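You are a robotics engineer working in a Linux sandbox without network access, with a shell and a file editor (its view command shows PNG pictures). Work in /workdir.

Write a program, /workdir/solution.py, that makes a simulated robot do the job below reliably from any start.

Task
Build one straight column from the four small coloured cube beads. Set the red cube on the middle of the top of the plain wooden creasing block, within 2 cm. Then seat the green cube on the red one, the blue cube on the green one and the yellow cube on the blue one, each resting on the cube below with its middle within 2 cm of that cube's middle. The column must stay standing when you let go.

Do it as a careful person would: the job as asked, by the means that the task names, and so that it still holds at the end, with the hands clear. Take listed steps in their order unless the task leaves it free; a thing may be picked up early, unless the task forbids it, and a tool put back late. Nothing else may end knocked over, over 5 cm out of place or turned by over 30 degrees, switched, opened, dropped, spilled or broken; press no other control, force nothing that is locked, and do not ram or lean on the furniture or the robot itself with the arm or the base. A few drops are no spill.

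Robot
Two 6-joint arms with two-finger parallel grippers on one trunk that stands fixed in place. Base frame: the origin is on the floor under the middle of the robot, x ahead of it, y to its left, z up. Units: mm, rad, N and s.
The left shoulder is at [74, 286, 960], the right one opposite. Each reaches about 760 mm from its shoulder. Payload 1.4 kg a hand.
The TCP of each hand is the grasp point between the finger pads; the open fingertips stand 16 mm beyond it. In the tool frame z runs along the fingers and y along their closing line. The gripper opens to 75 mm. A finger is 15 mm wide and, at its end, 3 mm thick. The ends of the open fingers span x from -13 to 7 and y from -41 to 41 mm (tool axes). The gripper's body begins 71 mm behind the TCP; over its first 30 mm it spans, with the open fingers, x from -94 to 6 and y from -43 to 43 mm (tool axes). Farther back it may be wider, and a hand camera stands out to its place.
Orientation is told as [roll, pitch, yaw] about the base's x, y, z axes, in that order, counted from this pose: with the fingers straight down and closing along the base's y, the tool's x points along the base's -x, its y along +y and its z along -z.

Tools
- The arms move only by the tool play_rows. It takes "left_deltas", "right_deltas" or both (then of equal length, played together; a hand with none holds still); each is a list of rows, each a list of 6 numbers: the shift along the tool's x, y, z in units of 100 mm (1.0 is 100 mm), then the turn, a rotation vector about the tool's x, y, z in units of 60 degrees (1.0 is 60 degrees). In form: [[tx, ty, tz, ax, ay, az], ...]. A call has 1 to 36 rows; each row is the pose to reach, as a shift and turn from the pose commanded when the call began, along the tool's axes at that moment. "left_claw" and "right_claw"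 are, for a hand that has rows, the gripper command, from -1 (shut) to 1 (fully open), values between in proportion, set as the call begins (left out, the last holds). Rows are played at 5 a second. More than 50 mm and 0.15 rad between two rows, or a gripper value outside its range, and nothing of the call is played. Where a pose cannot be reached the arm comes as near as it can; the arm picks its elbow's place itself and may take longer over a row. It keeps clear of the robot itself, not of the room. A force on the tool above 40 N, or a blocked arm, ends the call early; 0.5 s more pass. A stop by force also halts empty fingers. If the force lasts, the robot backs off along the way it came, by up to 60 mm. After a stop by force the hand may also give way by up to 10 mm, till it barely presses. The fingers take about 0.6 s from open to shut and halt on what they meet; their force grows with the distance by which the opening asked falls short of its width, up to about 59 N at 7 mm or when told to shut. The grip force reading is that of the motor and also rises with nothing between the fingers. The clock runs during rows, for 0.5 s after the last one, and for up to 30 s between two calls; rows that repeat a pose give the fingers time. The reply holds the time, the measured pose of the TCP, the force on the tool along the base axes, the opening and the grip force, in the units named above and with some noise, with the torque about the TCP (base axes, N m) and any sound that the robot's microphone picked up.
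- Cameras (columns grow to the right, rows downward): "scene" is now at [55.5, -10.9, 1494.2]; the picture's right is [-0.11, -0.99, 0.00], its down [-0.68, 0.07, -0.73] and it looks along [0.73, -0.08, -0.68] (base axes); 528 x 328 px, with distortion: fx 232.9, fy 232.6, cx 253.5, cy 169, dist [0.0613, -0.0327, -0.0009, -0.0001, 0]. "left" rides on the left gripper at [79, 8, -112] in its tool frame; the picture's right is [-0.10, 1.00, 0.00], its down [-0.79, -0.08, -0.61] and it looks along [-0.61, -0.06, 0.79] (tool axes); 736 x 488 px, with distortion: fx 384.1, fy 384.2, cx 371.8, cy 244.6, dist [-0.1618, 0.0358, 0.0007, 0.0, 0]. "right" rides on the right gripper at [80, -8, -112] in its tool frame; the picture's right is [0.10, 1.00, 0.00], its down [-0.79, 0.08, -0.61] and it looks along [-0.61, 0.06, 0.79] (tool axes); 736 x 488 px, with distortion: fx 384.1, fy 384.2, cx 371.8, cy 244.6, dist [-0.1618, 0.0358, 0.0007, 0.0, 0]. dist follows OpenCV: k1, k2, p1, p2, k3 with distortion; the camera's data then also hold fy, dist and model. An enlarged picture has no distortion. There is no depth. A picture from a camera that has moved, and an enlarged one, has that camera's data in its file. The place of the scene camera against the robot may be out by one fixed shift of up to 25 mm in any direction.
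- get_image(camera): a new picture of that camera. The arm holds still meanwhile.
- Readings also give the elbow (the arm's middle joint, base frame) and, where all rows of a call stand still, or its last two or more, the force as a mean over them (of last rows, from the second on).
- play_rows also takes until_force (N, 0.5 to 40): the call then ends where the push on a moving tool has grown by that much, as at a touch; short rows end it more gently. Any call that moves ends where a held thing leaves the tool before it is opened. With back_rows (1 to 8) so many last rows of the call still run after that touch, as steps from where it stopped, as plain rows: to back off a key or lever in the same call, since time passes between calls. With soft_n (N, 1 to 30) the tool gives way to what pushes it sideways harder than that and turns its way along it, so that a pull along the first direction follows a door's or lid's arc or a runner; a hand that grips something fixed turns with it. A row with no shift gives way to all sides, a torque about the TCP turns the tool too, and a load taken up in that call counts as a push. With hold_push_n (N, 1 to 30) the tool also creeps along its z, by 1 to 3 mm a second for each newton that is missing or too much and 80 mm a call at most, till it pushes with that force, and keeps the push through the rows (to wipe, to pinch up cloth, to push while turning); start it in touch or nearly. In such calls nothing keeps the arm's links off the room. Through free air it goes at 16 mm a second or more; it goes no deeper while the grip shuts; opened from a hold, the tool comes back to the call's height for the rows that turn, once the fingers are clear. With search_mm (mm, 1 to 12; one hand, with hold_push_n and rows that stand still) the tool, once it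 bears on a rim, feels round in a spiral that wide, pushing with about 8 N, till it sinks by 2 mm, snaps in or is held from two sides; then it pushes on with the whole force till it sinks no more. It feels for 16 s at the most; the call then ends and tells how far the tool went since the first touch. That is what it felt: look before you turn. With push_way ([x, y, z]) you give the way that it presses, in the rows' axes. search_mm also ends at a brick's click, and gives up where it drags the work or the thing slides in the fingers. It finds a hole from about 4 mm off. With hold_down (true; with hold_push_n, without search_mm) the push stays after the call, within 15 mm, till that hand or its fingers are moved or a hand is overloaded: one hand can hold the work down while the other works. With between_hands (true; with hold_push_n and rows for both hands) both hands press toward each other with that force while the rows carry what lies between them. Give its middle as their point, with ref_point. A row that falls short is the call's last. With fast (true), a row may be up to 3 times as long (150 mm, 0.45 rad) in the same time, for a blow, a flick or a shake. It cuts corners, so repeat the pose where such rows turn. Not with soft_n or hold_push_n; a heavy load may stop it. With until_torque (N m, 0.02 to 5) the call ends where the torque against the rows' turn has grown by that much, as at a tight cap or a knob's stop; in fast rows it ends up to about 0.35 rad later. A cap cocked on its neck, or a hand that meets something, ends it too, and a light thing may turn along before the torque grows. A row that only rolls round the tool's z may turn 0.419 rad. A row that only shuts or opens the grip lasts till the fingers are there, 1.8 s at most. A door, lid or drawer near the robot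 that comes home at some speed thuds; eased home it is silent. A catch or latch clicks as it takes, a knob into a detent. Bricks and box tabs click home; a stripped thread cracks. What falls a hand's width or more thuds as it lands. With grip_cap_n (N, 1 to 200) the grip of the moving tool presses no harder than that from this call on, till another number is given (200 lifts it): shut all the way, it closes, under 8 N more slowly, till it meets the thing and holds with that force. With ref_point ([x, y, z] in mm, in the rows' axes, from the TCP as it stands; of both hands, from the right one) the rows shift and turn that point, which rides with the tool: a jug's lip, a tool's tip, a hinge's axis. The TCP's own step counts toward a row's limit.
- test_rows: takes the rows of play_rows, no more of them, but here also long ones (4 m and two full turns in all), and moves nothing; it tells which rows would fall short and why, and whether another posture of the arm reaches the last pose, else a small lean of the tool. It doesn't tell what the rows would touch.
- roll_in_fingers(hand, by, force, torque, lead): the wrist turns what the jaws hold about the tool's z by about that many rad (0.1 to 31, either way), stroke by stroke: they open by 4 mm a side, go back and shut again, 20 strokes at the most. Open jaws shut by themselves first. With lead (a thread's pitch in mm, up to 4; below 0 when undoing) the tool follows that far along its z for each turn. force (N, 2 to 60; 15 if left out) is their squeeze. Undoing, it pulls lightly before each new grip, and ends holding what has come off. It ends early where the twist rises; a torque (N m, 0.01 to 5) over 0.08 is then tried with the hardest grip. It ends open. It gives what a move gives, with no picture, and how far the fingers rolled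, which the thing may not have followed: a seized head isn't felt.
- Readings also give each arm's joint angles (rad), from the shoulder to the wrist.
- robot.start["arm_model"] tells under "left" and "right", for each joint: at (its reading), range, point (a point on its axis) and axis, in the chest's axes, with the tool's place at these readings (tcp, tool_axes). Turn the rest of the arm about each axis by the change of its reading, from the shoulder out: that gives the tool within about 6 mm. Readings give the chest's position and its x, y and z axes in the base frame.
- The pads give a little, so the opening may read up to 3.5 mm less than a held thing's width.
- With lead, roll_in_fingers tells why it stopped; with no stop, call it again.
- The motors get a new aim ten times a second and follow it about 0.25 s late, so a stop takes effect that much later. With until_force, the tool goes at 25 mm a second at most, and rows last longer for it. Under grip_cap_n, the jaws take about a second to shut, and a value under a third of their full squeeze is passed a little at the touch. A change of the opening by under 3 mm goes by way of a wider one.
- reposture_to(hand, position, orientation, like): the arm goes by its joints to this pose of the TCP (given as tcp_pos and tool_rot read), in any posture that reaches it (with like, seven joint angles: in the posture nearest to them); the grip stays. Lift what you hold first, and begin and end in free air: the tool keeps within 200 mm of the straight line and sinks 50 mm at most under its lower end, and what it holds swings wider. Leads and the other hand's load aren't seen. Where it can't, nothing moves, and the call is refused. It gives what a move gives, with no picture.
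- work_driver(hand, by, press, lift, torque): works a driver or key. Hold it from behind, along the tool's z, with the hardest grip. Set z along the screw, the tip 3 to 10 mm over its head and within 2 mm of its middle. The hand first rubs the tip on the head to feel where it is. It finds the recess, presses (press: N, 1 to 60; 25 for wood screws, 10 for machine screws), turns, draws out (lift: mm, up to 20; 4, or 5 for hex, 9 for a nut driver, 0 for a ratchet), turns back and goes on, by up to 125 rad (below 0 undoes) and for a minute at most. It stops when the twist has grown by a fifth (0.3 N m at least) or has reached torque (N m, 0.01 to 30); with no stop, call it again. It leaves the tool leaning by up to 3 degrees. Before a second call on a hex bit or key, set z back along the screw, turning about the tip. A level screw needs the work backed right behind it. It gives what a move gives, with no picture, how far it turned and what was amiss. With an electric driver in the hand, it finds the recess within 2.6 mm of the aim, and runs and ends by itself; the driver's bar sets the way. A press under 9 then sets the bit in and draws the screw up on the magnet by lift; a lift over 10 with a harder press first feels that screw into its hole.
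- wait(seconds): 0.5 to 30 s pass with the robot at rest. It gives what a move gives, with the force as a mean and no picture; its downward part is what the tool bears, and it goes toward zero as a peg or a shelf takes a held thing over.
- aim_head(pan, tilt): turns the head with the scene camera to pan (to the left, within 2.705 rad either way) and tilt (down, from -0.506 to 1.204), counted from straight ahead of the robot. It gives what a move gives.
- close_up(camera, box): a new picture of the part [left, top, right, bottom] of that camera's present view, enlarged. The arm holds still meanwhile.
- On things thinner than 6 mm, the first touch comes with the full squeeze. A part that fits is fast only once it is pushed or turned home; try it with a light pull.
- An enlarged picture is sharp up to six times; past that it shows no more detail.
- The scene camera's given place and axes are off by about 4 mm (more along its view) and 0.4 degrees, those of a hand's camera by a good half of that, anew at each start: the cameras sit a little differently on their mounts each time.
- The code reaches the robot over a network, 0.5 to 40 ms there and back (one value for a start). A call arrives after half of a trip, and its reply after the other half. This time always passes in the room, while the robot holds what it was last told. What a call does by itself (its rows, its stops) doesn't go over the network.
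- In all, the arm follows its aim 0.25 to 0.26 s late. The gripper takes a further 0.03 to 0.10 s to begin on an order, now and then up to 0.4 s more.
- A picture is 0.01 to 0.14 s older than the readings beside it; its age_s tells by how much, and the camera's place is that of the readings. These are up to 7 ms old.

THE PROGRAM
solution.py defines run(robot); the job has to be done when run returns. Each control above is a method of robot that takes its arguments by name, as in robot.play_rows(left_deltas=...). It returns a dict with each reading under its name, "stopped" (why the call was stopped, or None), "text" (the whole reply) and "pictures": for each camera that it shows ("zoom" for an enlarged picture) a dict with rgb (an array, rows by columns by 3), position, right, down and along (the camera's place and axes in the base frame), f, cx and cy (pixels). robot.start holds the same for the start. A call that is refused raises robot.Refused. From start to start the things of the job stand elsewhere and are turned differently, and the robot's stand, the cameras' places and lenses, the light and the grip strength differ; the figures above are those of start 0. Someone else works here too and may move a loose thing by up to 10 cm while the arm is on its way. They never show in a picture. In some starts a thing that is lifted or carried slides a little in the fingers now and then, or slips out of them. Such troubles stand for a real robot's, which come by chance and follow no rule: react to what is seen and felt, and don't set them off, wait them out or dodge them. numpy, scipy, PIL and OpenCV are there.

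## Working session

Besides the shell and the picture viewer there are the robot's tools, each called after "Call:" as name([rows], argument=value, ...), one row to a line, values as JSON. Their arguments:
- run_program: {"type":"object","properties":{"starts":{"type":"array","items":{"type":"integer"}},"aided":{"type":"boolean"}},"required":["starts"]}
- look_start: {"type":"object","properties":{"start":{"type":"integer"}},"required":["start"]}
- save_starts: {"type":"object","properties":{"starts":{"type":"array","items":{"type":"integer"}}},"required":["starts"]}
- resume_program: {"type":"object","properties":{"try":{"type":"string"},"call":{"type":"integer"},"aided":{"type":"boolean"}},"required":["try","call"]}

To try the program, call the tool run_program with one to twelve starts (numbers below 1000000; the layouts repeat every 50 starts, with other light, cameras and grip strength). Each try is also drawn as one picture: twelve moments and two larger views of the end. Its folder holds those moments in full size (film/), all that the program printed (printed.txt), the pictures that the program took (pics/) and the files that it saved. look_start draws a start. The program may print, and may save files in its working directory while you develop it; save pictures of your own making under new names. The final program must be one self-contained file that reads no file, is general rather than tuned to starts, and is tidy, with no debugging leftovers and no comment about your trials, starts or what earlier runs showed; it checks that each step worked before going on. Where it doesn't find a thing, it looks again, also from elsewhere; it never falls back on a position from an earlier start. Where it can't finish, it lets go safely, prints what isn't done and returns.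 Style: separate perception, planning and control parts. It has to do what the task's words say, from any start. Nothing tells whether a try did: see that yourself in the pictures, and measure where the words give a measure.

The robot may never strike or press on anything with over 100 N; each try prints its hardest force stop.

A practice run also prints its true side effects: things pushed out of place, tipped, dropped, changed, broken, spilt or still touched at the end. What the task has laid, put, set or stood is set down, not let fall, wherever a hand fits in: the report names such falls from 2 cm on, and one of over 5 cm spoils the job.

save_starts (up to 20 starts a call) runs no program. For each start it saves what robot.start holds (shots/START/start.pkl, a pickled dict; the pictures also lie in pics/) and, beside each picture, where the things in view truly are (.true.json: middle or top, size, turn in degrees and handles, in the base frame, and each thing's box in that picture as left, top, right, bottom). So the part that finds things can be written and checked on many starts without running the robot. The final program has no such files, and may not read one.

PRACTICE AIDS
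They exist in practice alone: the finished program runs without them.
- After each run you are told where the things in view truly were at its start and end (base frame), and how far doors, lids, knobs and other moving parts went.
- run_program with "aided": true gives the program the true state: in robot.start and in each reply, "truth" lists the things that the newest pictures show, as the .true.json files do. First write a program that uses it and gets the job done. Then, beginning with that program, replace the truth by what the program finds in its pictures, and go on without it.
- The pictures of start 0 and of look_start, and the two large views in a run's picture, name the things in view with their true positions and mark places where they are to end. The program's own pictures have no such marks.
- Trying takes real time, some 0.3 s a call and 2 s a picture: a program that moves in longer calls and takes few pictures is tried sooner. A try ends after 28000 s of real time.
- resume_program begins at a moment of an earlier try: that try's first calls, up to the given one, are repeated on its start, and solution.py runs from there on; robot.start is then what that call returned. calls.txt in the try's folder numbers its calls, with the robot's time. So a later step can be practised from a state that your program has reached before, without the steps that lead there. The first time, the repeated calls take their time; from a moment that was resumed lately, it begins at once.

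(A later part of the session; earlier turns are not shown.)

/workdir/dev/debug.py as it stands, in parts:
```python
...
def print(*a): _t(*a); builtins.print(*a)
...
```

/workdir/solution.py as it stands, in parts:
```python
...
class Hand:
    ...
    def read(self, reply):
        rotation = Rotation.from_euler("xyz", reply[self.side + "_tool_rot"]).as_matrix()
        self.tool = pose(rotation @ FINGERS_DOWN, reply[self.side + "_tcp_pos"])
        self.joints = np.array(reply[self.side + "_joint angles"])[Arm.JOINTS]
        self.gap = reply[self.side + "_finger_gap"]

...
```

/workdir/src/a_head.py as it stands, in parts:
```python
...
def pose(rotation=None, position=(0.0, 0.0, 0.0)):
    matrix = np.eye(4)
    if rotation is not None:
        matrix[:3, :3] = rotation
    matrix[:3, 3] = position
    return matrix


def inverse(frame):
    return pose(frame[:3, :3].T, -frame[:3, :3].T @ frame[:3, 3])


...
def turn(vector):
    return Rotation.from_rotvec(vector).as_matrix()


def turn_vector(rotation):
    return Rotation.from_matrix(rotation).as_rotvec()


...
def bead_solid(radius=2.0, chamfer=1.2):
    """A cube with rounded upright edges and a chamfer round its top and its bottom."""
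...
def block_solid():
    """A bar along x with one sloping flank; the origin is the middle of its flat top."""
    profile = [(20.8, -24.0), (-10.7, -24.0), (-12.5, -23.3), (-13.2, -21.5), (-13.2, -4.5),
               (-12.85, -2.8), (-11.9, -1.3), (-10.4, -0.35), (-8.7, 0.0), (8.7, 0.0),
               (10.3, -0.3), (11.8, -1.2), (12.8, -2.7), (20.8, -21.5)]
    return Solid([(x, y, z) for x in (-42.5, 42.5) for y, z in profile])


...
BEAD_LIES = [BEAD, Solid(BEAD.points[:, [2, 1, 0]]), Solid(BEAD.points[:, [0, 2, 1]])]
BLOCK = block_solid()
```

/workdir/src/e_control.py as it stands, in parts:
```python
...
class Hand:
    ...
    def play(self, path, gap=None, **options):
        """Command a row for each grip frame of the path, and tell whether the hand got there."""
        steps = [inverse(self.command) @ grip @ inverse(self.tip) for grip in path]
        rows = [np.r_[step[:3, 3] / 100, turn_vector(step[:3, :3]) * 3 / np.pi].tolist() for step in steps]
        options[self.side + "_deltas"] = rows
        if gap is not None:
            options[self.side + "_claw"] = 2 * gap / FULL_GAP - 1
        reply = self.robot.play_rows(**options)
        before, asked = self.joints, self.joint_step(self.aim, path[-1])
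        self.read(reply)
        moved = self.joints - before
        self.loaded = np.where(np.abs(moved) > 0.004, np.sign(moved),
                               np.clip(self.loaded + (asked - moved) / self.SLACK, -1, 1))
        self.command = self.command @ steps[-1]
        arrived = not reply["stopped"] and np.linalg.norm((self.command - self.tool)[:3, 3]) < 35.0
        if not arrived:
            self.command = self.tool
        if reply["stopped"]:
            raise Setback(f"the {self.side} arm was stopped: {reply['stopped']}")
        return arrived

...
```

Call:
run_program(starts=[39,4,29,36])

```text
start 39: the program ran to its end; ended at 9 s after 9 calls; force stops 0; side effects: none; picture: runs/010_start39/film.png
truly, at the start (base frame, mm): bead middle [404.0, -46.0, 746.0], turned -59.0 degrees; creasing block middle [325.0, 42.0, 752.0], turned -61.0 degrees; bead middle [418.0, -85.0, 746.0], turned 170.0 degrees; bead middle [396.0, -177.0, 746.0], turned 93.0 degrees; bead middle [554.0, -159.0, 746.0], turned 122.0 degrees; rubber stamp middle [418.0, 70.0, 777.0], turned -82.0 degrees; ink pad middle [604.0, 40.0, 746.0], turned -90.0 degrees; black pen middle [618.0, 204.0, 745.0], turned -158.0 degrees; pen cap middle [596.0, 259.0, 745.0], turned -158.0 degrees; ink pad lid middle [679.0, 40.0, 743.0], turned to 178.0 degrees (shut 0.0, open 178.0); tape roll middle [629.0, 290.0, 783.0], turned -20.0 degrees; paste tub middle [670.0, -80.0, 755.0], turned -90.0 degrees; tape dispenser middle [632.0, 288.0, 768.0], turned -20.0 degrees; eraser middle [613.0, 337.0, 749.0], turned -34.0 degrees; top desk pedestal drawer middle [428.0, -50.0, 522.0], slid to 0.0 (shut 0.0, open 325.0); colored pencil middle [629.0, 373.0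, 827.0], turned -91.0 degrees
truly, at the end (base frame, mm): bead middle [404.0, -46.0, 746.0], turned -59.0 degrees; creasing block middle [325.0, 42.0, 752.0], turned -61.0 degrees; bead middle [418.0, -85.0, 746.0], turned 170.0 degrees; bead middle [396.0, -177.0, 746.0], turned 93.0 degrees; bead middle [554.0, -159.0, 746.0], turned 122.0 degrees; folded note middle [371.0, 530.0, 744.0]; pencil middle [629.0, 389.0, 827.0], turned -89.0 degrees; colored pencil middle [629.0, 373.0, 827.0], turned -91.0 degrees; colored pencil middle [629.0, 381.0, 826.0], turned -90.0 degrees; pencil pot middle [611.0, 381.0, 788.0], turned -90.0 degrees; eraser middle [613.0, 337.0, 749.0], turned -34.0 degrees; tape spool middle [633.0, 289.0, 784.0], turned -20.0 degrees; tape roll middle [629.0, 290.0, 783.0], turned -20.0 degrees; sticker tin lid middle [695.0, -322.0, 868.0], turned -80.0 degrees; pen cap middle [596.0, 259.0, 745.0], turned -158.0 degrees; tape dispenser middle [632.0, 288.0, 768.0], turned -20.0 degrees
truly, parts that move: ink pad lid turns from 0 (shut) to 178 (open) degrees: 178 at the start, 178 to 178 on the way, 178 at the end; top desk pedestal drawer slides from 0 (shut) to 325 (open) mm: 0 at the start, 0 to 0 on the way, 0 at the end
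Traceback (most recent call last):
  File "solution.py", line 1215, in run
    real_run(Spy())
    ~~~~~~~~^^^^^^^
  File "solution.py", line 1128, in run
    if stacker.work():
       ~~~~~~~~~~~~^^
  File "solution.py", line 1117, in work
    self.survey()
    ~~~~~~~~~~~^^
  File "solution.py", line 1194, in survey
    real_survey(self); s = self.scene
    ~~~~~~~~~~~^^^^^^
  File "solution.py", line 998, in survey
    self.scene = scene = Scene(view, block, self.built, self.doubted)
                         ~~~~~^^^^^^^^^^^^^^^^^^^^^^^^^^^^^^^^^^^^^^^
  File "solution.py", line 556, in __init__
    self.add_bead(view, colour, likeliest(view, patches[colour], doubted[colour]))
    ~~~~~~~~~~~~~^^^^^^^^^^^^^^^^^^^^^^^^^^^^^^^^^^^^^^^^^^^^^^^^^^^^^^^^^^^^^^^^^
  File "solution.py", line 562, in add_bead
    self.loose[colour] = settle_bead(view, pixel, resting_height(view, pixel, self.block, self.column))
                         ~~~~~~~~~~~^^^^^^^^^^^^^^^^^^^^^^^^^^^^^^^^^^^^^^^^^^^^^^^^^^^^^^^^^^^^^^^^^^^
  File "solution.py", line 434, in settle_bead
    return fit_on_plane(view, DISTANT_BEAD, starts, [2.5, 2, 1.5]).pose
                              ^^^^^^^^^^^^
NameError: name 'DISTANT_BEAD' is not defined

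start 4: the program ran to its end; ended at 9 s after 9 calls; force stops 0; side effects: none; picture: runs/010_start4/film.png
truly, at the start (base frame, mm): bead middle [433.0, 134.0, 746.0], turned 88.0 degrees; creasing block middle [450.0, 201.0, 752.0], turned -114.0 degrees; bead middle [413.0, -47.0, 746.0], turned -106.0 degrees; bead middle [524.0, -6.0, 746.0], turned 114.0 degrees; rubber stamp middle [520.0, 290.0, 777.0], turned -82.0 degrees; pen cap middle [646.0, 309.0, 745.0], turned -158.0 degrees; ink pad middle [654.0, 90.0, 746.0], turned -90.0 degrees; black pen middle [668.0, 254.0, 745.0], turned -158.0 degrees; tape dispenser middle [682.0, 339.0, 768.0], turned -20.0 degrees; eraser middle [663.0, 387.0, 749.0], turned -34.0 degrees; colored pencil middle [679.0, 423.0, 827.0], turned -91.0 degrees; pencil pot middle [661.0, 431.0, 788.0], turned -90.0 degrees; colored pencil middle [679.0, 431.0, 826.0], turned -90.0 degrees; pencil middle [679.0, 440.0, 827.0], turned -89.0 degrees; ink pad lid middle [729.0, 90.0, 743.0], turned to 178.0 degrees (shut 0.0, open 178.0); folded note middle [421.0, 580.0, 744.0]
truly, at the end (base frame, mm): bead middle [433.0, 134.0, 746.0], turned 88.0 degrees; creasing block middle [450.0, 201.0, 752.0], turned -114.0 degrees; bead middle [463.0, 98.0, 746.0], turned 64.0 degrees; bead middle [413.0, -47.0, 746.0], turned -106.0 degrees; bead middle [524.0, -6.0, 746.0], turned 114.0 degrees; rubber stamp middle [520.0, 290.0, 777.0], turned -82.0 degrees; folded note middle [421.0, 580.0, 744.0]; colored pencil middle [679.0, 423.0, 827.0], turned -91.0 degrees; colored pencil middle [679.0, 431.0, 826.0], turned -90.0 degrees; pencil middle [679.0, 440.0, 827.0], turned -89.0 degrees; pencil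 pot middle [661.0, 431.0, 788.0], turned -90.0 degrees; pen cap middle [646.0, 309.0, 745.0], turned -158.0 degrees; eraser middle [663.0, 387.0, 749.0], turned -34.0 degrees; tape spool middle [683.0, 339.0, 784.0], turned -20.0 degrees; tape roll middle [679.0, 340.0, 783.0], turned -20.0 degrees; tape dispenser middle [682.0, 339.0, 768.0], turned -20.0 degrees
truly, parts that move: ink pad lid turns from 0 (shut) to 178 (open) degrees: 178 at the start, 178 to 178 on the way, 178 at the end
Traceback (most recent call last):
  File "solution.py", line 1215, in run
    real_run(Spy())
    ~~~~~~~~^^^^^^^
  File "solution.py", line 1128, in run
    if stacker.work():
       ~~~~~~~~~~~~^^
  File "solution.py", line 1117, in work
    self.survey()
    ~~~~~~~~~~~^^
  File "solution.py", line 1194, in survey
    real_survey(self); s = self.scene
    ~~~~~~~~~~~^^^^^^
  File "solution.py", line 998, in survey
    self.scene = scene = Scene(view, block, self.built, self.doubted)
                         ~~~~~^^^^^^^^^^^^^^^^^^^^^^^^^^^^^^^^^^^^^^^
  File "solution.py", line 556, in __init__
    self.add_bead(view, colour, likeliest(view, patches[colour], doubted[colour]))
    ~~~~~~~~~~~~~^^^^^^^^^^^^^^^^^^^^^^^^^^^^^^^^^^^^^^^^^^^^^^^^^^^^^^^^^^^^^^^^^
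  File "solution.py", line 562, in add_bead
    self.loose[colour] = settle_bead(view, pixel, resting_height(view, pixel, self.block, self.column))
                         ~~~~~~~~~~~^^^^^^^^^^^^^^^^^^^^^^^^^^^^^^^^^^^^^^^^^^^^^^^^^^^^^^^^^^^^^^^^^^^
  File "solution.py", line 434, in settle_bead
    return fit_on_plane(view, DISTANT_BEAD, starts, [2.5, 2, 1.5]).pose
                              ^^^^^^^^^^^^
NameError: name 'DISTANT_BEAD' is not defined

start 29: the program ran to its end; ended at 9 s after 9 calls; force stops 0; side effects: none; picture: runs/010_start29/film.png
truly, at the start (base frame, mm): bead middle [474.0, 122.0, 746.0], turned 58.0 degrees; creasing block middle [430.0, 48.0, 752.0], turned -45.0 degrees; bead middle [475.0, -157.0, 746.0], turned 112.0 degrees; bead middle [563.0, 46.0, 746.0], turned 72.0 degrees; rubber stamp middle [570.0, 170.0, 777.0], turned -82.0 degrees; folded note middle [471.0, 530.0, 744.0]; pen cap middle [696.0, 259.0, 745.0], turned -158.0 degrees; colored pencil middle [729.0, 373.0, 827.0], turned -91.0 degrees; tape roll middle [729.0, 290.0, 783.0], turned -20.0 degrees; pencil pot middle [711.0, 381.0, 788.0], turned -90.0 degrees; colored pencil middle [729.0, 381.0, 826.0], turned -90.0 degrees; eraser middle [713.0, 337.0, 749.0], turned -34.0 degrees; pencil middle [729.0, 389.0, 827.0], turned -89.0 degrees; black pen middle [718.0, 204.0, 745.0], turned -158.0 degrees; tape dispenser middle [732.0, 288.0, 768.0], turned -20.0 degrees; ink pad middle [704.0, 40.0, 746.0], turned -90.0 degrees
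truly, at the end (base frame, mm): bead middle [474.0, 122.0, 746.0], turned 58.0 degrees; creasing block middle [430.0, 48.0, 752.0], turned -45.0 degrees; bead middle [506.0, 136.0, 746.0], turned 176.0 degrees; bead middle [475.0, -157.0, 746.0], turned 112.0 degrees; bead middle [563.0, 46.0, 746.0], turned 72.0 degrees; folded note middle [471.0, 530.0, 744.0]; rubber stamp middle [570.0, 170.0, 777.0], turned -82.0 degrees; pencil middle [729.0, 389.0, 827.0], turned -89.0 degrees; colored pencil middle [729.0, 373.0, 827.0], turned -91.0 degrees; colored pencil middle [729.0, 381.0, 826.0], turned -90.0 degrees; pencil pot middle [711.0, 381.0, 788.0], turned -90.0 degrees
Traceback (most recent call last):
  File "solution.py", line 1215, in run
    real_run(Spy())
    ~~~~~~~~^^^^^^^
  File "solution.py", line 1128, in run
    if stacker.work():
       ~~~~~~~~~~~~^^
  File "solution.py", line 1117, in work
    self.survey()
    ~~~~~~~~~~~^^
  File "solution.py", line 1194, in survey
    real_survey(self); s = self.scene
    ~~~~~~~~~~~^^^^^^
  File "solution.py", line 998, in survey
    self.scene = scene = Scene(view, block, self.built, self.doubted)
                         ~~~~~^^^^^^^^^^^^^^^^^^^^^^^^^^^^^^^^^^^^^^^
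  File "solution.py", line 556, in __init__
    self.add_bead(view, colour, likeliest(view, patches[colour], doubted[colour]))
    ~~~~~~~~~~~~~^^^^^^^^^^^^^^^^^^^^^^^^^^^^^^^^^^^^^^^^^^^^^^^^^^^^^^^^^^^^^^^^^
  File "solution.py", line 562, in add_bead
    self.loose[colour] = settle_bead(view, pixel, resting_height(view, pixel, self.block, self.column))
                         ~~~~~~~~~~~^^^^^^^^^^^^^^^^^^^^^^^^^^^^^^^^^^^^^^^^^^^^^^^^^^^^^^^^^^^^^^^^^^^
  File "solution.py", line 434, in settle_bead
    return fit_on_plane(view, DISTANT_BEAD, starts, [2.5, 2, 1.5]).pose
                              ^^^^^^^^^^^^
NameError: name 'DISTANT_BEAD' is not defined

start 36: the program ran to its end; ended at 10 s after 10 calls; force stops 0; side effects: none; picture: runs/010_start36/film.png
truly, at the start (base frame, mm): bead middle [336.0, 48.0, 746.0], turned 87.0 degrees; creasing block middle [354.0, 185.0, 752.0], turned -163.0 degrees; bead middle [347.0, -180.0, 746.0], turned 168.0 degrees; bead middle [493.0, 59.0, 746.0], turned 13.0 degrees; rubber stamp middle [470.0, 196.0, 777.0], turned -82.0 degrees; ink pad middle [604.0, 90.0, 746.0], turned -90.0 degrees; black pen middle [618.0, 254.0, 745.0], turned -158.0 degrees; pen cap middle [596.0, 309.0, 745.0], turned -158.0 degrees; tape spool middle [633.0, 339.0, 784.0], turned -20.0 degrees; tape roll middle [629.0, 340.0, 783.0], turned -20.0 degrees; sticker tin lid middle [695.0, -272.0, 868.0], turned -80.0 degrees; paste tub middle [670.0, -30.0, 755.0], turned -90.0 degrees; ink pad lid middle [679.0, 90.0, 743.0], turned to 178.0 degrees (shut 0.0, open 178.0); glue stick cap middle [715.0, -190.0, 822.0], turned -80.0 degrees; tape dispenser middle [632.0, 338.0, 768.0], turned -20.0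 degrees; paste tub lid middle [692.0, -115.0, 743.0], turned -90.0 degrees
truly, at the end (base frame, mm): bead middle [336.0, 48.0, 746.0], turned 87.0 degrees; creasing block middle [354.0, 185.0, 752.0], turned -163.0 degrees; bead middle [539.0, 4.0, 746.0], turned -42.0 degrees; bead middle [347.0, -180.0, 746.0], turned 168.0 degrees; bead middle [493.0, 59.0, 746.0], turned 13.0 degrees; folded note middle [371.0, 580.0, 744.0]; rubber stamp middle [470.0, 196.0, 777.0], turned -82.0 degrees; colored pencil middle [629.0, 423.0, 827.0], turned -91.0 degrees; colored pencil middle [629.0, 431.0, 826.0], turned -90.0 degrees; pencil middle [629.0, 439.0, 827.0], turned -89.0 degrees; pencil pot middle [611.0, 431.0, 788.0], turned -90.0 degrees; tape spool middle [633.0, 339.0, 784.0], turned -20.0 degrees; tape roll middle [629.0, 340.0, 783.0], turned -20.0 degrees; eraser middle [613.0, 387.0, 749.0], turned -34.0 degrees; pen cap middle [596.0, 309.0, 745.0], turned -158.0 degrees; tape dispenser middle [632.0, 338.0, 768.0], turned -20.0 degrees
truly, parts that move: ink pad lid turns from 0 (shut) to 178 (open) degrees: 178 at the start, 178 to 178 on the way, 178 at the end
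Traceback (most recent call last):
  File "solution.py", line 1215, in run
    real_run(Spy())
    ~~~~~~~~^^^^^^^
  File "solution.py", line 1128, in run
    if stacker.work():
       ~~~~~~~~~~~~^^
  File "solution.py", line 1117, in work
    self.survey()
    ~~~~~~~~~~~^^
  File "solution.py", line 1194, in survey
    real_survey(self); s = self.scene
    ~~~~~~~~~~~^^^^^^
  File "solution.py", line 998, in survey
    self.scene = scene = Scene(view, block, self.built, self.doubted)
                         ~~~~~^^^^^^^^^^^^^^^^^^^^^^^^^^^^^^^^^^^^^^^
  File "solution.py", line 556, in __init__
    self.add_bead(view, colour, likeliest(view, patches[colour], doubted[colour]))
    ~~~~~~~~~~~~~^^^^^^^^^^^^^^^^^^^^^^^^^^^^^^^^^^^^^^^^^^^^^^^^^^^^^^^^^^^^^^^^^
  File "solution.py", line 562, in add_bead
    self.loose[colour] = settle_bead(view, pixel, resting_height(view, pixel, self.block, self.column))
                         ~~~~~~~~~~~^^^^^^^^^^^^^^^^^^^^^^^^^^^^^^^^^^^^^^^^^^^^^^^^^^^^^^^^^^^^^^^^^^^
  File "solution.py", line 434, in settle_bead
    return fit_on_plane(view, DISTANT_BEAD, starts, [2.5, 2, 1.5]).pose
                              ^^^^^^^^^^^^
NameError: name 'DISTANT_BEAD' is not defined
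```

```bash
cd /workdir && python3 - <<'E'
p='/workdir/src/a_head.py';s=open(p).read()
s=s[:s.index('BLOCK = block_solid()')]+'DISTANT_BEAD = bead_solid(1.4, 0.01)\nBLOCK = block_solid()\n\n\n'
open(p,'w').write(s)
E
cat > dev/check.py <<'E'
import dis,builtins,types,sys,ast
sys.path.insert(0,'/workdir');import solution
src=open('/workdir/solution.py').read();code=compile(src,'s','exec');used=set()
def walk(c):
    for i in dis.get_instructions(c):
        if i.opname=='LOAD_GLOBAL' or i.opname=='LOAD_NAME':
            used.add(i.argval)
            if i.opname=='LOAD_GLOBAL' and not hasattr(solution,i.argval) and not hasattr(builtins,i.argval): print('UNDEFINED',i.argval,c.co_name)
    for k in c.co_consts:
        if isinstance(k,types.CodeType): walk(k)
walk(code)
print('unused:',[n for n in vars(solution) if n not in used and not n.startswith('_') and n!='run'])
T=ast.parse(src);defined={n.name for n in ast.walk(T) if isinstance(n,ast.FunctionDef)}|{n.attr for n in ast.walk(T) if isinstance(n,ast.Attribute) and isinstance(n.ctx,ast.Store)}|{n.id for n in ast.walk(T) if isinstance(n,ast.Name) and isinstance(n.ctx,ast.Store)}
for n in ast.walk(T):
    if isinstance(n,ast.Attribute) and isinstance(n.value,ast.Name) and n.value.id in('self','hand','scene','view','stacker','arm') and n.attr not in defined: print('ATTR?',n.value.id,n.attr,n.lineno)
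E
cat > dev/build.sh <<'E'
#!/bin/bash
cd /workdir
if [ "$1" = final ]; then cat src/*.py > solution.py; else cat src/*.py dev/debug.py > solution.py; fi
python3 dev/check.py
E
dev/build.sh
```

```text
unused: ['time']
```

Call:
run_program(starts=[39,4])

```text
start 39: the program ran to its end; ended at 93 s after 98 calls; force stops 0; side effects: bead green is still touched; picture: runs/011_start39/film.png
truly, at the start (base frame, mm): bead middle [404.0, -46.0, 746.0], turned -59.0 degrees; creasing block middle [325.0, 42.0, 752.0], turned -61.0 degrees; bead middle [418.0, -85.0, 746.0], turned 170.0 degrees; bead middle [396.0, -177.0, 746.0], turned 93.0 degrees; bead middle [554.0, -159.0, 746.0], turned 122.0 degrees; rubber stamp middle [418.0, 70.0, 777.0], turned -82.0 degrees; ink pad middle [604.0, 40.0, 746.0], turned -90.0 degrees; black pen middle [618.0, 204.0, 745.0], turned -158.0 degrees; pen cap middle [596.0, 259.0, 745.0], turned -158.0 degrees; ink pad lid middle [679.0, 40.0, 743.0], turned to 178.0 degrees (shut 0.0, open 178.0); tape roll middle [629.0, 290.0, 783.0], turned -20.0 degrees; paste tub middle [670.0, -80.0, 755.0], turned -90.0 degrees; tape dispenser middle [632.0, 288.0, 768.0], turned -20.0 degrees; eraser middle [613.0, 337.0, 749.0], turned -34.0 degrees; top desk pedestal drawer middle [428.0, -50.0, 522.0], slid to 0.0 (shut 0.0, open 325.0); colored pencil middle [629.0, 373.0, 827.0], turned -91.0 degrees
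truly, at the end (base frame, mm): bead middle [329.0, 45.0, 770.0], turned -61.0 degrees; creasing block middle [325.0, 42.0, 752.0], turned -61.0 degrees; bead middle [414.0, -89.0, 766.0], turned 170.0 degrees; bead middle [396.0, -177.0, 746.0], turned 93.0 degrees; bead middle [554.0, -159.0, 746.0], turned 122.0 degrees; rubber stamp middle [418.0, 70.0, 777.0], turned -82.0 degrees; ink pad middle [604.0, 40.0, 746.0], turned -90.0 degrees; paste tub middle [670.0, -80.0, 755.0], turned -90.0 degrees; top desk pedestal drawer middle [428.0, -50.0, 522.0], slid to 0.0 (shut 0.0, open 325.0); folded note middle [371.0, 530.0, 744.0]; paste tub lid middle [692.0, -165.0, 743.0], turned -90.0 degrees; ink pad lid middle [679.0, 40.0, 743.0], turned to 178.0 degrees (shut 0.0, open 178.0); pencil middle [629.0, 389.0, 827.0], turned -89.0 degrees; glue stick middle [715.0, -240.0, 785.0], turned -80.0 degrees; colored pencil middle [629.0, 373.0, 827.0], turned -91.0 degrees; colored pencil middle [629.0, 381.0, 826.0], turned -90.0 degrees
truly, parts that move: ink pad lid turns from 0 (shut) to 178 (open) degrees: 178 at the start, 178 to 178 on the way, 178 at the end; top desk pedestal drawer slides from 0 (shut) to 325 (open) mm: 0 at the start, 0 to 0 on the way, 0 at the end
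Looking again, as row 10 steps farther than a row can; nothing moved.
Traceback (most recent call last):
  File "solution.py", line 1216, in run
    real_run(Spy())
    ~~~~~~~~^^^^^^^
  File "solution.py", line 1129, in run
    if stacker.work():
       ~~~~~~~~~~~~^^
  File "solution.py", line 1117, in work
    self.empty_hands()
    ~~~~~~~~~~~~~~~~^^
  File "solution.py", line 1093, in empty_hands
    self.bring(hand, free_spot(self.arms, self.scene, self.moving), hold(lean), 25.0)
    ~~~~~~~~~~^^^^^^^^^^^^^^^^^^^^^^^^^^^^^^^^^^^^^^^^^^^^^^^^^^^^^^^^^^^^^^^^^^^^^^^
  File "solution.py", line 1038, in bring
    hand.travel(goal, height + hand.sag)
    ~~~~~~~~~~~^^^^^^^^^^^^^^^^^^^^^^^^^
  File "solution.py", line 839, in travel
    self.move(shifted(goal, UP * (height - goal[2, 3])), gap)
    ~~~~~~~~~^^^^^^^^^^^^^^^^^^^^^^^^^^^^^^^^^^^^^^^^^^^^^^^^
  File "solution.py", line 820, in move
    if self.play([blend(self.aim, goal, part) for part in parts] + [goal], gap):
       ~~~~~~~~~^^^^^^^^^^^^^^^^^^^^^^^^^^^^^^^^^^^^^^^^^^^^^^^^^^^^^^^^^^^^^^^
  File "solution.py", line 1158, in play
    ok = real_play(self, path, gap, **o)
  File "solution.py", line 788, in play
    rows = [np.r_[step[:3, 3] / 100, turn_vector(step[:3, :3]) * 3 / np.pi].tolist() for step in steps]
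                                     ~~~~~~~~~~~^^^^^^^^^^^^^^
  File "solution.py", line 64, in turn_vector
    return Rotation.from_matrix(rotation).as_rotvec()
           ~~~~~~~~~~~~~~~~~~~~^^^^^^^^^^
  File "scipy/spatial/transform/_rotation.pyx", line 1143, in scipy.spatial.transform._rotation.Rotation.from_matrix
ValueError: Non-positive determinant (left-handed or null coordinate frame) in rotation matrix 0: [[ 0. -0. -0.]
 [-0.  0.  0.]
 [-0.  0.  0.]].

start 4: the program ran to its end; ended at 75 s after 65 calls; force stops 0; side effects: none; picture: runs/011_start4/film.png
truly, at the start (base frame, mm): bead middle [433.0, 134.0, 746.0], turned 88.0 degrees; creasing block middle [450.0, 201.0, 752.0], turned -114.0 degrees; bead middle [413.0, -47.0, 746.0], turned -106.0 degrees; bead middle [524.0, -6.0, 746.0], turned 114.0 degrees; rubber stamp middle [520.0, 290.0, 777.0], turned -82.0 degrees; pen cap middle [646.0, 309.0, 745.0], turned -158.0 degrees; ink pad middle [654.0, 90.0, 746.0], turned -90.0 degrees; black pen middle [668.0, 254.0, 745.0], turned -158.0 degrees; tape dispenser middle [682.0, 339.0, 768.0], turned -20.0 degrees; eraser middle [663.0, 387.0, 749.0], turned -34.0 degrees; colored pencil middle [679.0, 423.0, 827.0], turned -91.0 degrees; pencil pot middle [661.0, 431.0, 788.0], turned -90.0 degrees; colored pencil middle [679.0, 431.0, 826.0], turned -90.0 degrees; pencil middle [679.0, 440.0, 827.0], turned -89.0 degrees; ink pad lid middle [729.0, 90.0, 743.0], turned to 178.0 degrees (shut 0.0, open 178.0); folded note middle [421.0, 580.0, 744.0]
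truly, at the end (base frame, mm): bead middle [377.0, 64.0, 746.0], turned 82.0 degrees; creasing block middle [520.0, 171.0, 752.0], turned -114.0 degrees; bead middle [463.0, 98.0, 746.0], turned 64.0 degrees; bead middle [413.0, -47.0, 746.0], turned -106.0 degrees; top desk pedestal drawer middle [478.0, 0.0, 522.0], slid to 0.0 (shut 0.0, open 325.0); rubber stamp middle [520.0, 290.0, 777.0], turned -82.0 degrees; ink pad middle [654.0, 90.0, 746.0], turned -90.0 degrees; folded note middle [421.0, 580.0, 744.0]; black pen middle [668.0, 254.0, 745.0], turned -158.0 degrees; paste tub middle [720.0, -30.0, 755.0], turned -90.0 degrees; ink pad lid middle [729.0, 90.0, 743.0], turned to 178.0 degrees (shut 0.0, open 178.0); pen cap middle [646.0, 309.0, 745.0], turned -158.0 degrees; colored pencil middle [679.0, 423.0, 827.0], turned -91.0 degrees; colored pencil middle [679.0, 431.0, 826.0], turned -90.0 degrees; pencil middle [679.0, 440.0, 827.0], turned -89.0 degrees; pencil pot middle [661.0, 431.0, 788.0], turned -90.0 degrees
truly, parts that move: ink pad lid turns from 0 (shut) to 178 (open) degrees: 178 at the start, 178 to 178 on the way, 178 at the end; top desk pedestal drawer slides from 0 (shut) to 325 (open) mm: 0 at the start, 0 to 0 on the way, 0 at the end
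Looking again, as nothing wood of the right shape is where it was seen.
Traceback (most recent call last):
  File "solution.py", line 1216, in run
    real_run(Spy())
    ~~~~~~~~^^^^^^^
  File "solution.py", line 1129, in run
    if stacker.work():
       ~~~~~~~~~~~~^^
  File "solution.py", line 1118, in work
    self.survey()
    ~~~~~~~~~~~^^
  File "solution.py", line 1195, in survey
    real_survey(self); s = self.scene
    ~~~~~~~~~~~^^^^^^
  File "solution.py", line 993, in survey
    self.park()
    ~~~~~~~~~^^
  File "solution.py", line 968, in park
    hand.go_to_lookout(0)
    ~~~~~~~~~~~~~~~~~~^^^
  File "solution.py", line 851, in go_to_lookout
    self.move(goal)
    ~~~~~~~~~^^^^^^
  File "solution.py", line 817, in move
    np.linalg.norm(turn_vector(way[:3, :3])) / 0.08)
                   ~~~~~~~~~~~^^^^^^^^^^^^^
  File "solution.py", line 64, in turn_vector
    return Rotation.from_matrix(rotation).as_rotvec()
           ~~~~~~~~~~~~~~~~~~~~^^^^^^^^^^
  File "scipy/spatial/transform/_rotation.pyx", line 1143, in scipy.spatial.transform._rotation.Rotation.from_matrix
ValueError: Non-positive determinant (left-handed or null coordinate frame) in rotation matrix 0: [[ 0. -0.  0.]
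 [-0.  0. -0.]
 [ 0. -0.  0.]].
```

```bash
cd /workdir && python3 - <<'E'
p='/workdir/src/e_control.py';s=open(p).read()
old="        self.command = self.command @ steps[-1]\n"
assert old in s
s=s.replace(old,"        self.command = pose(turn(turn_vector(path[-1][:3, :3])), path[-1][:3, 3]) @ inverse(self.tip)\n")
open(p,'w').write(s)
E
dev/build.sh; grep -v "^    fit" runs/011_start4/trace.txt | cut -c1-190 | sed -n 20,60p
```

```text
unused: ['time']
  right n3 at [435.5 129.2 737.3] moved [-2.2 -0.4 -5.6] lag [ 2.2 -0.4  4.9] lean 43 gap 30.1 F [-4. -3.  1.] 
  > error [-2.1  2.2 -1.6] rot [ 0.5  0.3 -0.1]
  right n3 at [434.1 127.7 739.6] moved [-2.  -0.8  1.8] lag [ -3.2  -5.4 -13.9] lean 43 gap 30.1 F [-1.  0. -3.] 
  > error [-3.2  3.9 -0.6] rot [ 1.2  1.1 -0.1]
  right n3 at [436.1 129.7 749.2] moved [2.  2.5 9.4] lag [ -1.5  -3.6 -11.8] lean 43 gap 30.1 F [ 6.  4. -3.] 
  > error [-1.3  2.   9.1] rot [ 0.8  0.8 -0.2]
  right n3 at [438.6 132.  749.9] moved [2.2 3.  0.7] lag [ 0.7 -1.2  4.4] lean 43 gap 30.1 F [-3. -3.  2.] 
  > error [ 1.2 -0.5 11.1] rot [ 0.2  0.2 -0.2]
  right n3 at [438.2 130.7 743.5] moved [-0.8 -0.5 -6.5] lag [4.6 2.  8.8] lean 44 gap 30.1 F [-1. -0.  2.] 
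  > error [0.5 0.7 4.4] rot [0.4 0.1 0.1]
  right n3 at [438.  129.5 739.6] moved [-0.4 -0.3 -3.5] lag [3.2 1.9 7.7] lean 43 gap 30.1 F [-3. -4.  3.] 
  > error [-0.   1.4  0.8] rot [0.5 0.3 0.1]
  right n7 at [437.7 129.5 738. ] moved [-0.7  0.8 -1.6] lag [3.  1.8 6.1] lean 43 gap 12.0 F [1. 0. 2.] 
  right n4 at [432.1 124.1 755.9] moved [-5.6 -5.4 17.9] lag [ -2.6  -3.6 -12.1] lean 42 gap 12.0 F [ 1.  0. -3.] 
  right n4 at [433.  124.5 787.2] moved [ 0.5  1.2 31.4] lag [ -1.7  -3.2 -12.1] lean 42 gap 12.0 F [ 0.  0. -2.] 
  right n8 at [459.3 208.5 807.2] moved [26.2 84.1 20. ] lag [3.  0.1 7.8] lean 45 gap 12.0 F [ 1. -1.  1.] 
  right n3 at [459.2 208.5 807. ] moved [-0.1  0.  -0.2] lag [2.9 0.1 7.6] lean 45 gap 12.0 F [ 0. -1.  1.] 
Looking again, as nothing wood of the right shape is where it was seen.
  right n4 at [459.1 208.5 806.8] moved [-0.2  0.5 -0. ] lag [2.8 0.1 7.4] lean 45 gap 12.0 F [0. 0. 2.] 
  right n3 at [457.4 207.2 806. ] moved [-1.6 -1.3 -0.8] lag [ 1.2 -1.2 -0.8] lean 45 gap 12.0 F [ 1.  1. -1.] 
  right n11 at [379.3  55.9 802. ] moved [ -78.2 -151.3   -4.1] lag [-0.7  0.9 -4.8] lean 44 gap 12.0 F [ 3.  3. -2.] 
  right n5 at [382.   57.  768.3] moved [  2.7   1.1 -33.7] lag [2.  2.  4.7] lean 45 gap 12.0 F [0. 0. 1.] 
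  right n3 at [381.4  56.5 764.6] moved [-0.6 -0.5 -3.7] lag [1.4 1.5 4. ] lean 45 gap 12.0 F [-0.  0.  2.] 
  right n3 at [381.7  56.6 762.7] moved [ 0.3  0.1 -1.9] lag [1.7 1.6 5.1] lean 45 gap 12.0 F [1. 0. 2.] 
  right n3 at [382.1  56.5 759.5] moved [ 0.4 -0.1 -3.2] lag [2.1 1.5 4.9] lean 45 gap 12.0 F [-0. -0.  2.] 
  right n3 at [382.1  56.8 756.5] moved [ 0.   0.3 -3. ] lag [2.2 1.8 5. ] lean 45 gap 12.0 F [-0.  0.  2.] 
  right n3 at [382.   56.6 753.7] moved [-0.1 -0.2 -2.8] lag [2.  1.6 5.1] lean 45 gap 12.0 F [0. 1. 2.] 
  right n3 at [382.4  56.8 751. ] moved [ 0.4  0.2 -2.7] lag [2.4 1.9 5.5] lean 45 gap 12.0 F [-0.  0.  1.] 
  right n3 at [382.3  56.8 747.8] moved [-0.1 -0.  -3.2] lag [2.3 1.8 5.2] lean 45 gap 12.0 F [-1. -0.  2.] 
  right n3 at [382.3  56.6 744.6] moved [-0.  -0.2 -3.2] lag [2.3 1.6 5. ] lean 45 gap 12.0 F [1. 0. 2.] 
  right n3 at [382.3  56.8 741.7] moved [ 0.   0.2 -2.9] lag [2.3 1.8 5.1] lean 45 gap 12.0 F [0. 0. 2.] 
  right n3 at [382.6  56.9 739.1] moved [ 0.3  0.1 -2.6] lag [2.6 2.  5.5] lean 45 gap 12.0 F [0. 0. 3.] 
  right n3 at [382.4  56.8 736.4] moved [-0.2 -0.1 -2.7] lag [2.4 1.9 5.7] lean 45 gap 12.0 F [-0. -1.  2.] 
  right n3 at [382.9  57.8 736.3] moved [ 0.4  1.  -0.1] lag [2.9 3.1 8.4] lean 45 gap 12.0 F [-2.  0.  3.] 
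  right n3 at [383.1  58.6 735.9] moved [ 0.2  0.8 -0.5] lag [ 3.1  4.5 10.2] lean 46 gap 12.0 F [-1. -1.  4.] 
  right n3 at [383.6  59.8 735.4] moved [ 0.5  1.2 -0.5] lag [ 3.7  7.  10.6] lean 46 gap 12.0 F [-3. -2.  5.] 
  right n4 at [385.8  59.5 734.7] moved [ 2.3 -0.2 -0.7] lag [6.4 8.5 4.9] lean 46 gap 29.8 F [-2. -2.  4.] 
  right n3 at [385.5  59.8 734.9] moved [-0.3  0.2  0.2] lag [  7.2   9.5 -34.8] lean 46 gap 29.8 F [2. 1. 1.] 
  right n3 at [385.3  59.9 734.9] moved [-0.2  0.1  0. ] lag [   7.8    9.8 -185.1] lean 46 gap 29.8 F [1. 0. 1.] 
Traceback (most recent call last):
  File "solution.py", line 1216, in run
```

Call:
run_program(starts=[39,4])

```text
start 39: the program ran to its end; ended at 221 s after 233 calls; force stops 0; side effects: none; picture: runs/012_start39/film.png
truly, at the start (base frame, mm): bead middle [404.0, -46.0, 746.0], turned -59.0 degrees; creasing block middle [325.0, 42.0, 752.0], turned -61.0 degrees; bead middle [418.0, -85.0, 746.0], turned 170.0 degrees; bead middle [396.0, -177.0, 746.0], turned 93.0 degrees; bead middle [554.0, -159.0, 746.0], turned 122.0 degrees; rubber stamp middle [418.0, 70.0, 777.0], turned -82.0 degrees; ink pad middle [604.0, 40.0, 746.0], turned -90.0 degrees; black pen middle [618.0, 204.0, 745.0], turned -158.0 degrees; pen cap middle [596.0, 259.0, 745.0], turned -158.0 degrees; ink pad lid middle [679.0, 40.0, 743.0], turned to 178.0 degrees (shut 0.0, open 178.0); tape roll middle [629.0, 290.0, 783.0], turned -20.0 degrees; paste tub middle [670.0, -80.0, 755.0], turned -90.0 degrees; tape dispenser middle [632.0, 288.0, 768.0], turned -20.0 degrees; eraser middle [613.0, 337.0, 749.0], turned -34.0 degrees; top desk pedestal drawer middle [428.0, -50.0, 522.0], slid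 to 0.0 (shut 0.0, open 325.0); colored pencil middle [629.0, 373.0, 827.0], turned -91.0 degrees
truly, at the end (base frame, mm): bead middle [329.0, 45.0, 770.0], turned -61.0 degrees; creasing block middle [325.0, 42.0, 752.0], turned -61.0 degrees; bead middle [329.0, 45.0, 782.0], turned -151.0 degrees; bead middle [329.0, 44.0, 794.0], turned 119.0 degrees; bead middle [329.0, 44.0, 806.0], turned 119.0 degrees; folded note middle [371.0, 530.0, 744.0]; pencil middle [629.0, 389.0, 827.0], turned -89.0 degrees; colored pencil middle [629.0, 373.0, 827.0], turned -91.0 degrees; colored pencil middle [629.0, 381.0, 826.0], turned -90.0 degrees; pencil pot middle [611.0, 381.0, 788.0], turned -90.0 degrees; eraser middle [613.0, 337.0, 749.0], turned -34.0 degrees; tape spool middle [633.0, 289.0, 784.0], turned -20.0 degrees; tape roll middle [629.0, 290.0, 783.0], turned -20.0 degrees; sticker tin lid middle [695.0, -322.0, 868.0], turned -80.0 degrees; pen cap middle [596.0, 259.0, 745.0], turned -158.0 degrees; tape dispenser middle [632.0, 288.0, 768.0], turned -20.0 degrees
truly, parts that move: ink pad lid turns from 0 (shut) to 178 (open) degrees: 178 at the start, 178 to 178 on the way, 178 at the end; top desk pedestal drawer slides from 0 (shut) to 325 (open) mm: 0 at the start, 0 to 0 on the way, 0 at the end
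The column of four beads stands on the block.

start 4: the program ran to its end; ended at 238 s after 255 calls; force stops 0; side effects: none; picture: runs/012_start4/film.png
truly, at the start (base frame, mm): bead middle [433.0, 134.0, 746.0], turned 88.0 degrees; creasing block middle [450.0, 201.0, 752.0], turned -114.0 degrees; bead middle [413.0, -47.0, 746.0], turned -106.0 degrees; bead middle [524.0, -6.0, 746.0], turned 114.0 degrees; rubber stamp middle [520.0, 290.0, 777.0], turned -82.0 degrees; pen cap middle [646.0, 309.0, 745.0], turned -158.0 degrees; ink pad middle [654.0, 90.0, 746.0], turned -90.0 degrees; black pen middle [668.0, 254.0, 745.0], turned -158.0 degrees; tape dispenser middle [682.0, 339.0, 768.0], turned -20.0 degrees; eraser middle [663.0, 387.0, 749.0], turned -34.0 degrees; colored pencil middle [679.0, 423.0, 827.0], turned -91.0 degrees; pencil pot middle [661.0, 431.0, 788.0], turned -90.0 degrees; colored pencil middle [679.0, 431.0, 826.0], turned -90.0 degrees; pencil middle [679.0, 440.0, 827.0], turned -89.0 degrees; ink pad lid middle [729.0, 90.0, 743.0], turned to 178.0 degrees (shut 0.0, open 178.0); folded note middle [421.0, 580.0, 744.0]
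truly, at the end (base frame, mm): bead middle [457.0, 203.0, 770.0], turned 65.0 degrees; creasing block middle [450.0, 201.0, 752.0], turned -114.0 degrees; bead middle [458.0, 203.0, 782.0], turned 64.0 degrees; bead middle [457.0, 203.0, 794.0], turned -116.0 degrees; bead middle [457.0, 203.0, 806.0], turned 154.0 degrees; rubber stamp middle [520.0, 290.0, 777.0], turned -82.0 degrees; folded note middle [421.0, 580.0, 744.0]; colored pencil middle [679.0, 423.0, 827.0], turned -91.0 degrees; colored pencil middle [679.0, 431.0, 826.0], turned -90.0 degrees; pencil middle [679.0, 440.0, 827.0], turned -89.0 degrees; pencil pot middle [661.0, 431.0, 788.0], turned -90.0 degrees; pen cap middle [646.0, 309.0, 745.0], turned -158.0 degrees; eraser middle [663.0, 387.0, 749.0], turned -34.0 degrees; tape spool middle [683.0, 339.0, 784.0], turned -20.0 degrees; tape roll middle [679.0, 340.0, 783.0], turned -20.0 degrees; tape dispenser middle [682.0, 339.0, 768.0], turned -20.0 degrees
truly, parts that move: ink pad lid turns from 0 (shut) to 178 (open) degrees: 178 at the start, 178 to 178 on the way, 178 at the end; top desk pedestal drawer slides from 0 (shut) to 325 (open) mm: 0 at the start, 0 to 0 on the way, 0 at the end; middle desk pedestal drawer slides from 0 (shut) to 325 (open) mm: 0 at the start, 0 to 0 on the way, 0 at the end
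The column of four beads stands on the block.
```

```bash
cd /workdir && cat > dev/sum.py <<'E'
import sys,glob,re
for d in sorted(sum((glob.glob(f'/workdir/runs/{a}*') for a in sys.argv[1:]),[])):
    try: L=open(d+'/trace.txt').read().split('\n')
    except Exception: continue
    print('==',d.split('/')[-1]);steps=0;low=[];plan='';last='';out=[];fm=0
    for l in L:
        if l.startswith('  > error'): steps+=1;last=l[10:l.index(']')+1];continue
        m=re.match(r'    fit#(\d+) (\w+) k\S+ sup (\S+)',l)
        if m:
            if float(m[3])<.7: low.append(f'#{m[1]}{m[2][0]}{m[3][1:]}')
            continue
        if l.startswith('  left') or l.startswith('  right'):
            if 'SHORT' in l: out.append('SHORT')
            if ' n7 ' in l and steps: out.append(f'pick {steps} {" ".join(last.split())}');steps=0
            continue
        if l.startswith('plan') and 'array' in l:
            w=l.split();out.append(f"{w[1]} {w[2][0]}/{w[3][0]} c{w[5]} r{w[7]} l{w[9]} sw{w[11]} sk{w[13]} off{[round(float(x)) for x in re.findall(r'-?[0-9]+[.]?[0-9]*',l[l.index('array'):])]}")
        elif l.startswith('seated'): out.append(f'seat {steps} {" ".join(last.split())}->{" ".join(l.split()[2:])}');steps=0
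        elif l.startswith('calibrate') and 'False' in l: out.append('UNCAL')
        elif l.startswith(('Looking','STOPPED','SOUND','Not','Trace')): out.append((f'({steps} steps) ' if steps else '')+'!'+l[:110]);steps=0
        elif l.startswith('SURVEY'):
            if out: print('  ',' | '.join(out),' '.join(low[:8]))
            out=[];low=[]
    if out: print('  ',' | '.join(out),' '.join(low[:8]))
E
python3 dev/sum.py 012
```

```text
== 012_start39
   red d/r c1.5 r446 l27 sw-4 sk-0 off[1, 18, 10] | pick 6 [-0.5 -0.2 -1. ] | seat 6 [0.6 0.4 1. ]->[0.2 0.6 1.1] 
   green d/r c1.3 r429 l35 sw-39 sk-0 off[-4, 15, 11] | pick 5 [-1.4 1. -0.2] | seat 5 [-0.4 1. 0.5]->[-0.6 1.5 0.8] 
   blue d/r c0.8 r368 l31 sw-15 sk-0 off[2, 10, 11] | pick 5 [-0.6 -0.2 0.6] | seat 6 [-1.5 -0.6 0.8]->[-1.6 -0.5 1.1] 
   yellow d/r c0.7 r530 l26 sw19 sk-0 off[5, 7, 11] | pick 9 [-2. -0.5 0.3] | seat 6 [-0.7 -0.3 0.5]->[-1.2 -0.3 0.8] 
== 012_start4
   red d/r c1.8 r569 l44 sw40 sk0 off[0, -16, -4] | pick 7 [-0.8 -0.7 0.4] | seat 8 [0.5 0.5 2.7]->[0.5 3.9 0.1] 
   green d/l c0.6 r460 l26 sw3 sk-0 off[-1, -25, 8] | pick 5 [ 0.1 -0.1 0.4] | seat 9 [-0. 1.1 1.5]->[-0.1 0.8 1.6] 
   blue d/l c0.8 r508 l24 sw31 sk-0 off[-7, -31, 9] | pick 6 [ 1. 0.9 -0.3] | seat 8 [0.2 0.3 0.7]->[0. 0.3 0.1] #75b.27 #76b.61 #77b.43 #78b.43
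   yellow d/l c0.8 r568 l27 sw-31 sk-0 off[0, -25, 13] | pick 7 [-1.6 0.1 -1.7] | seat 5 [-0. 0.7 0.2]->[-0. 0.6 0.2] 
```

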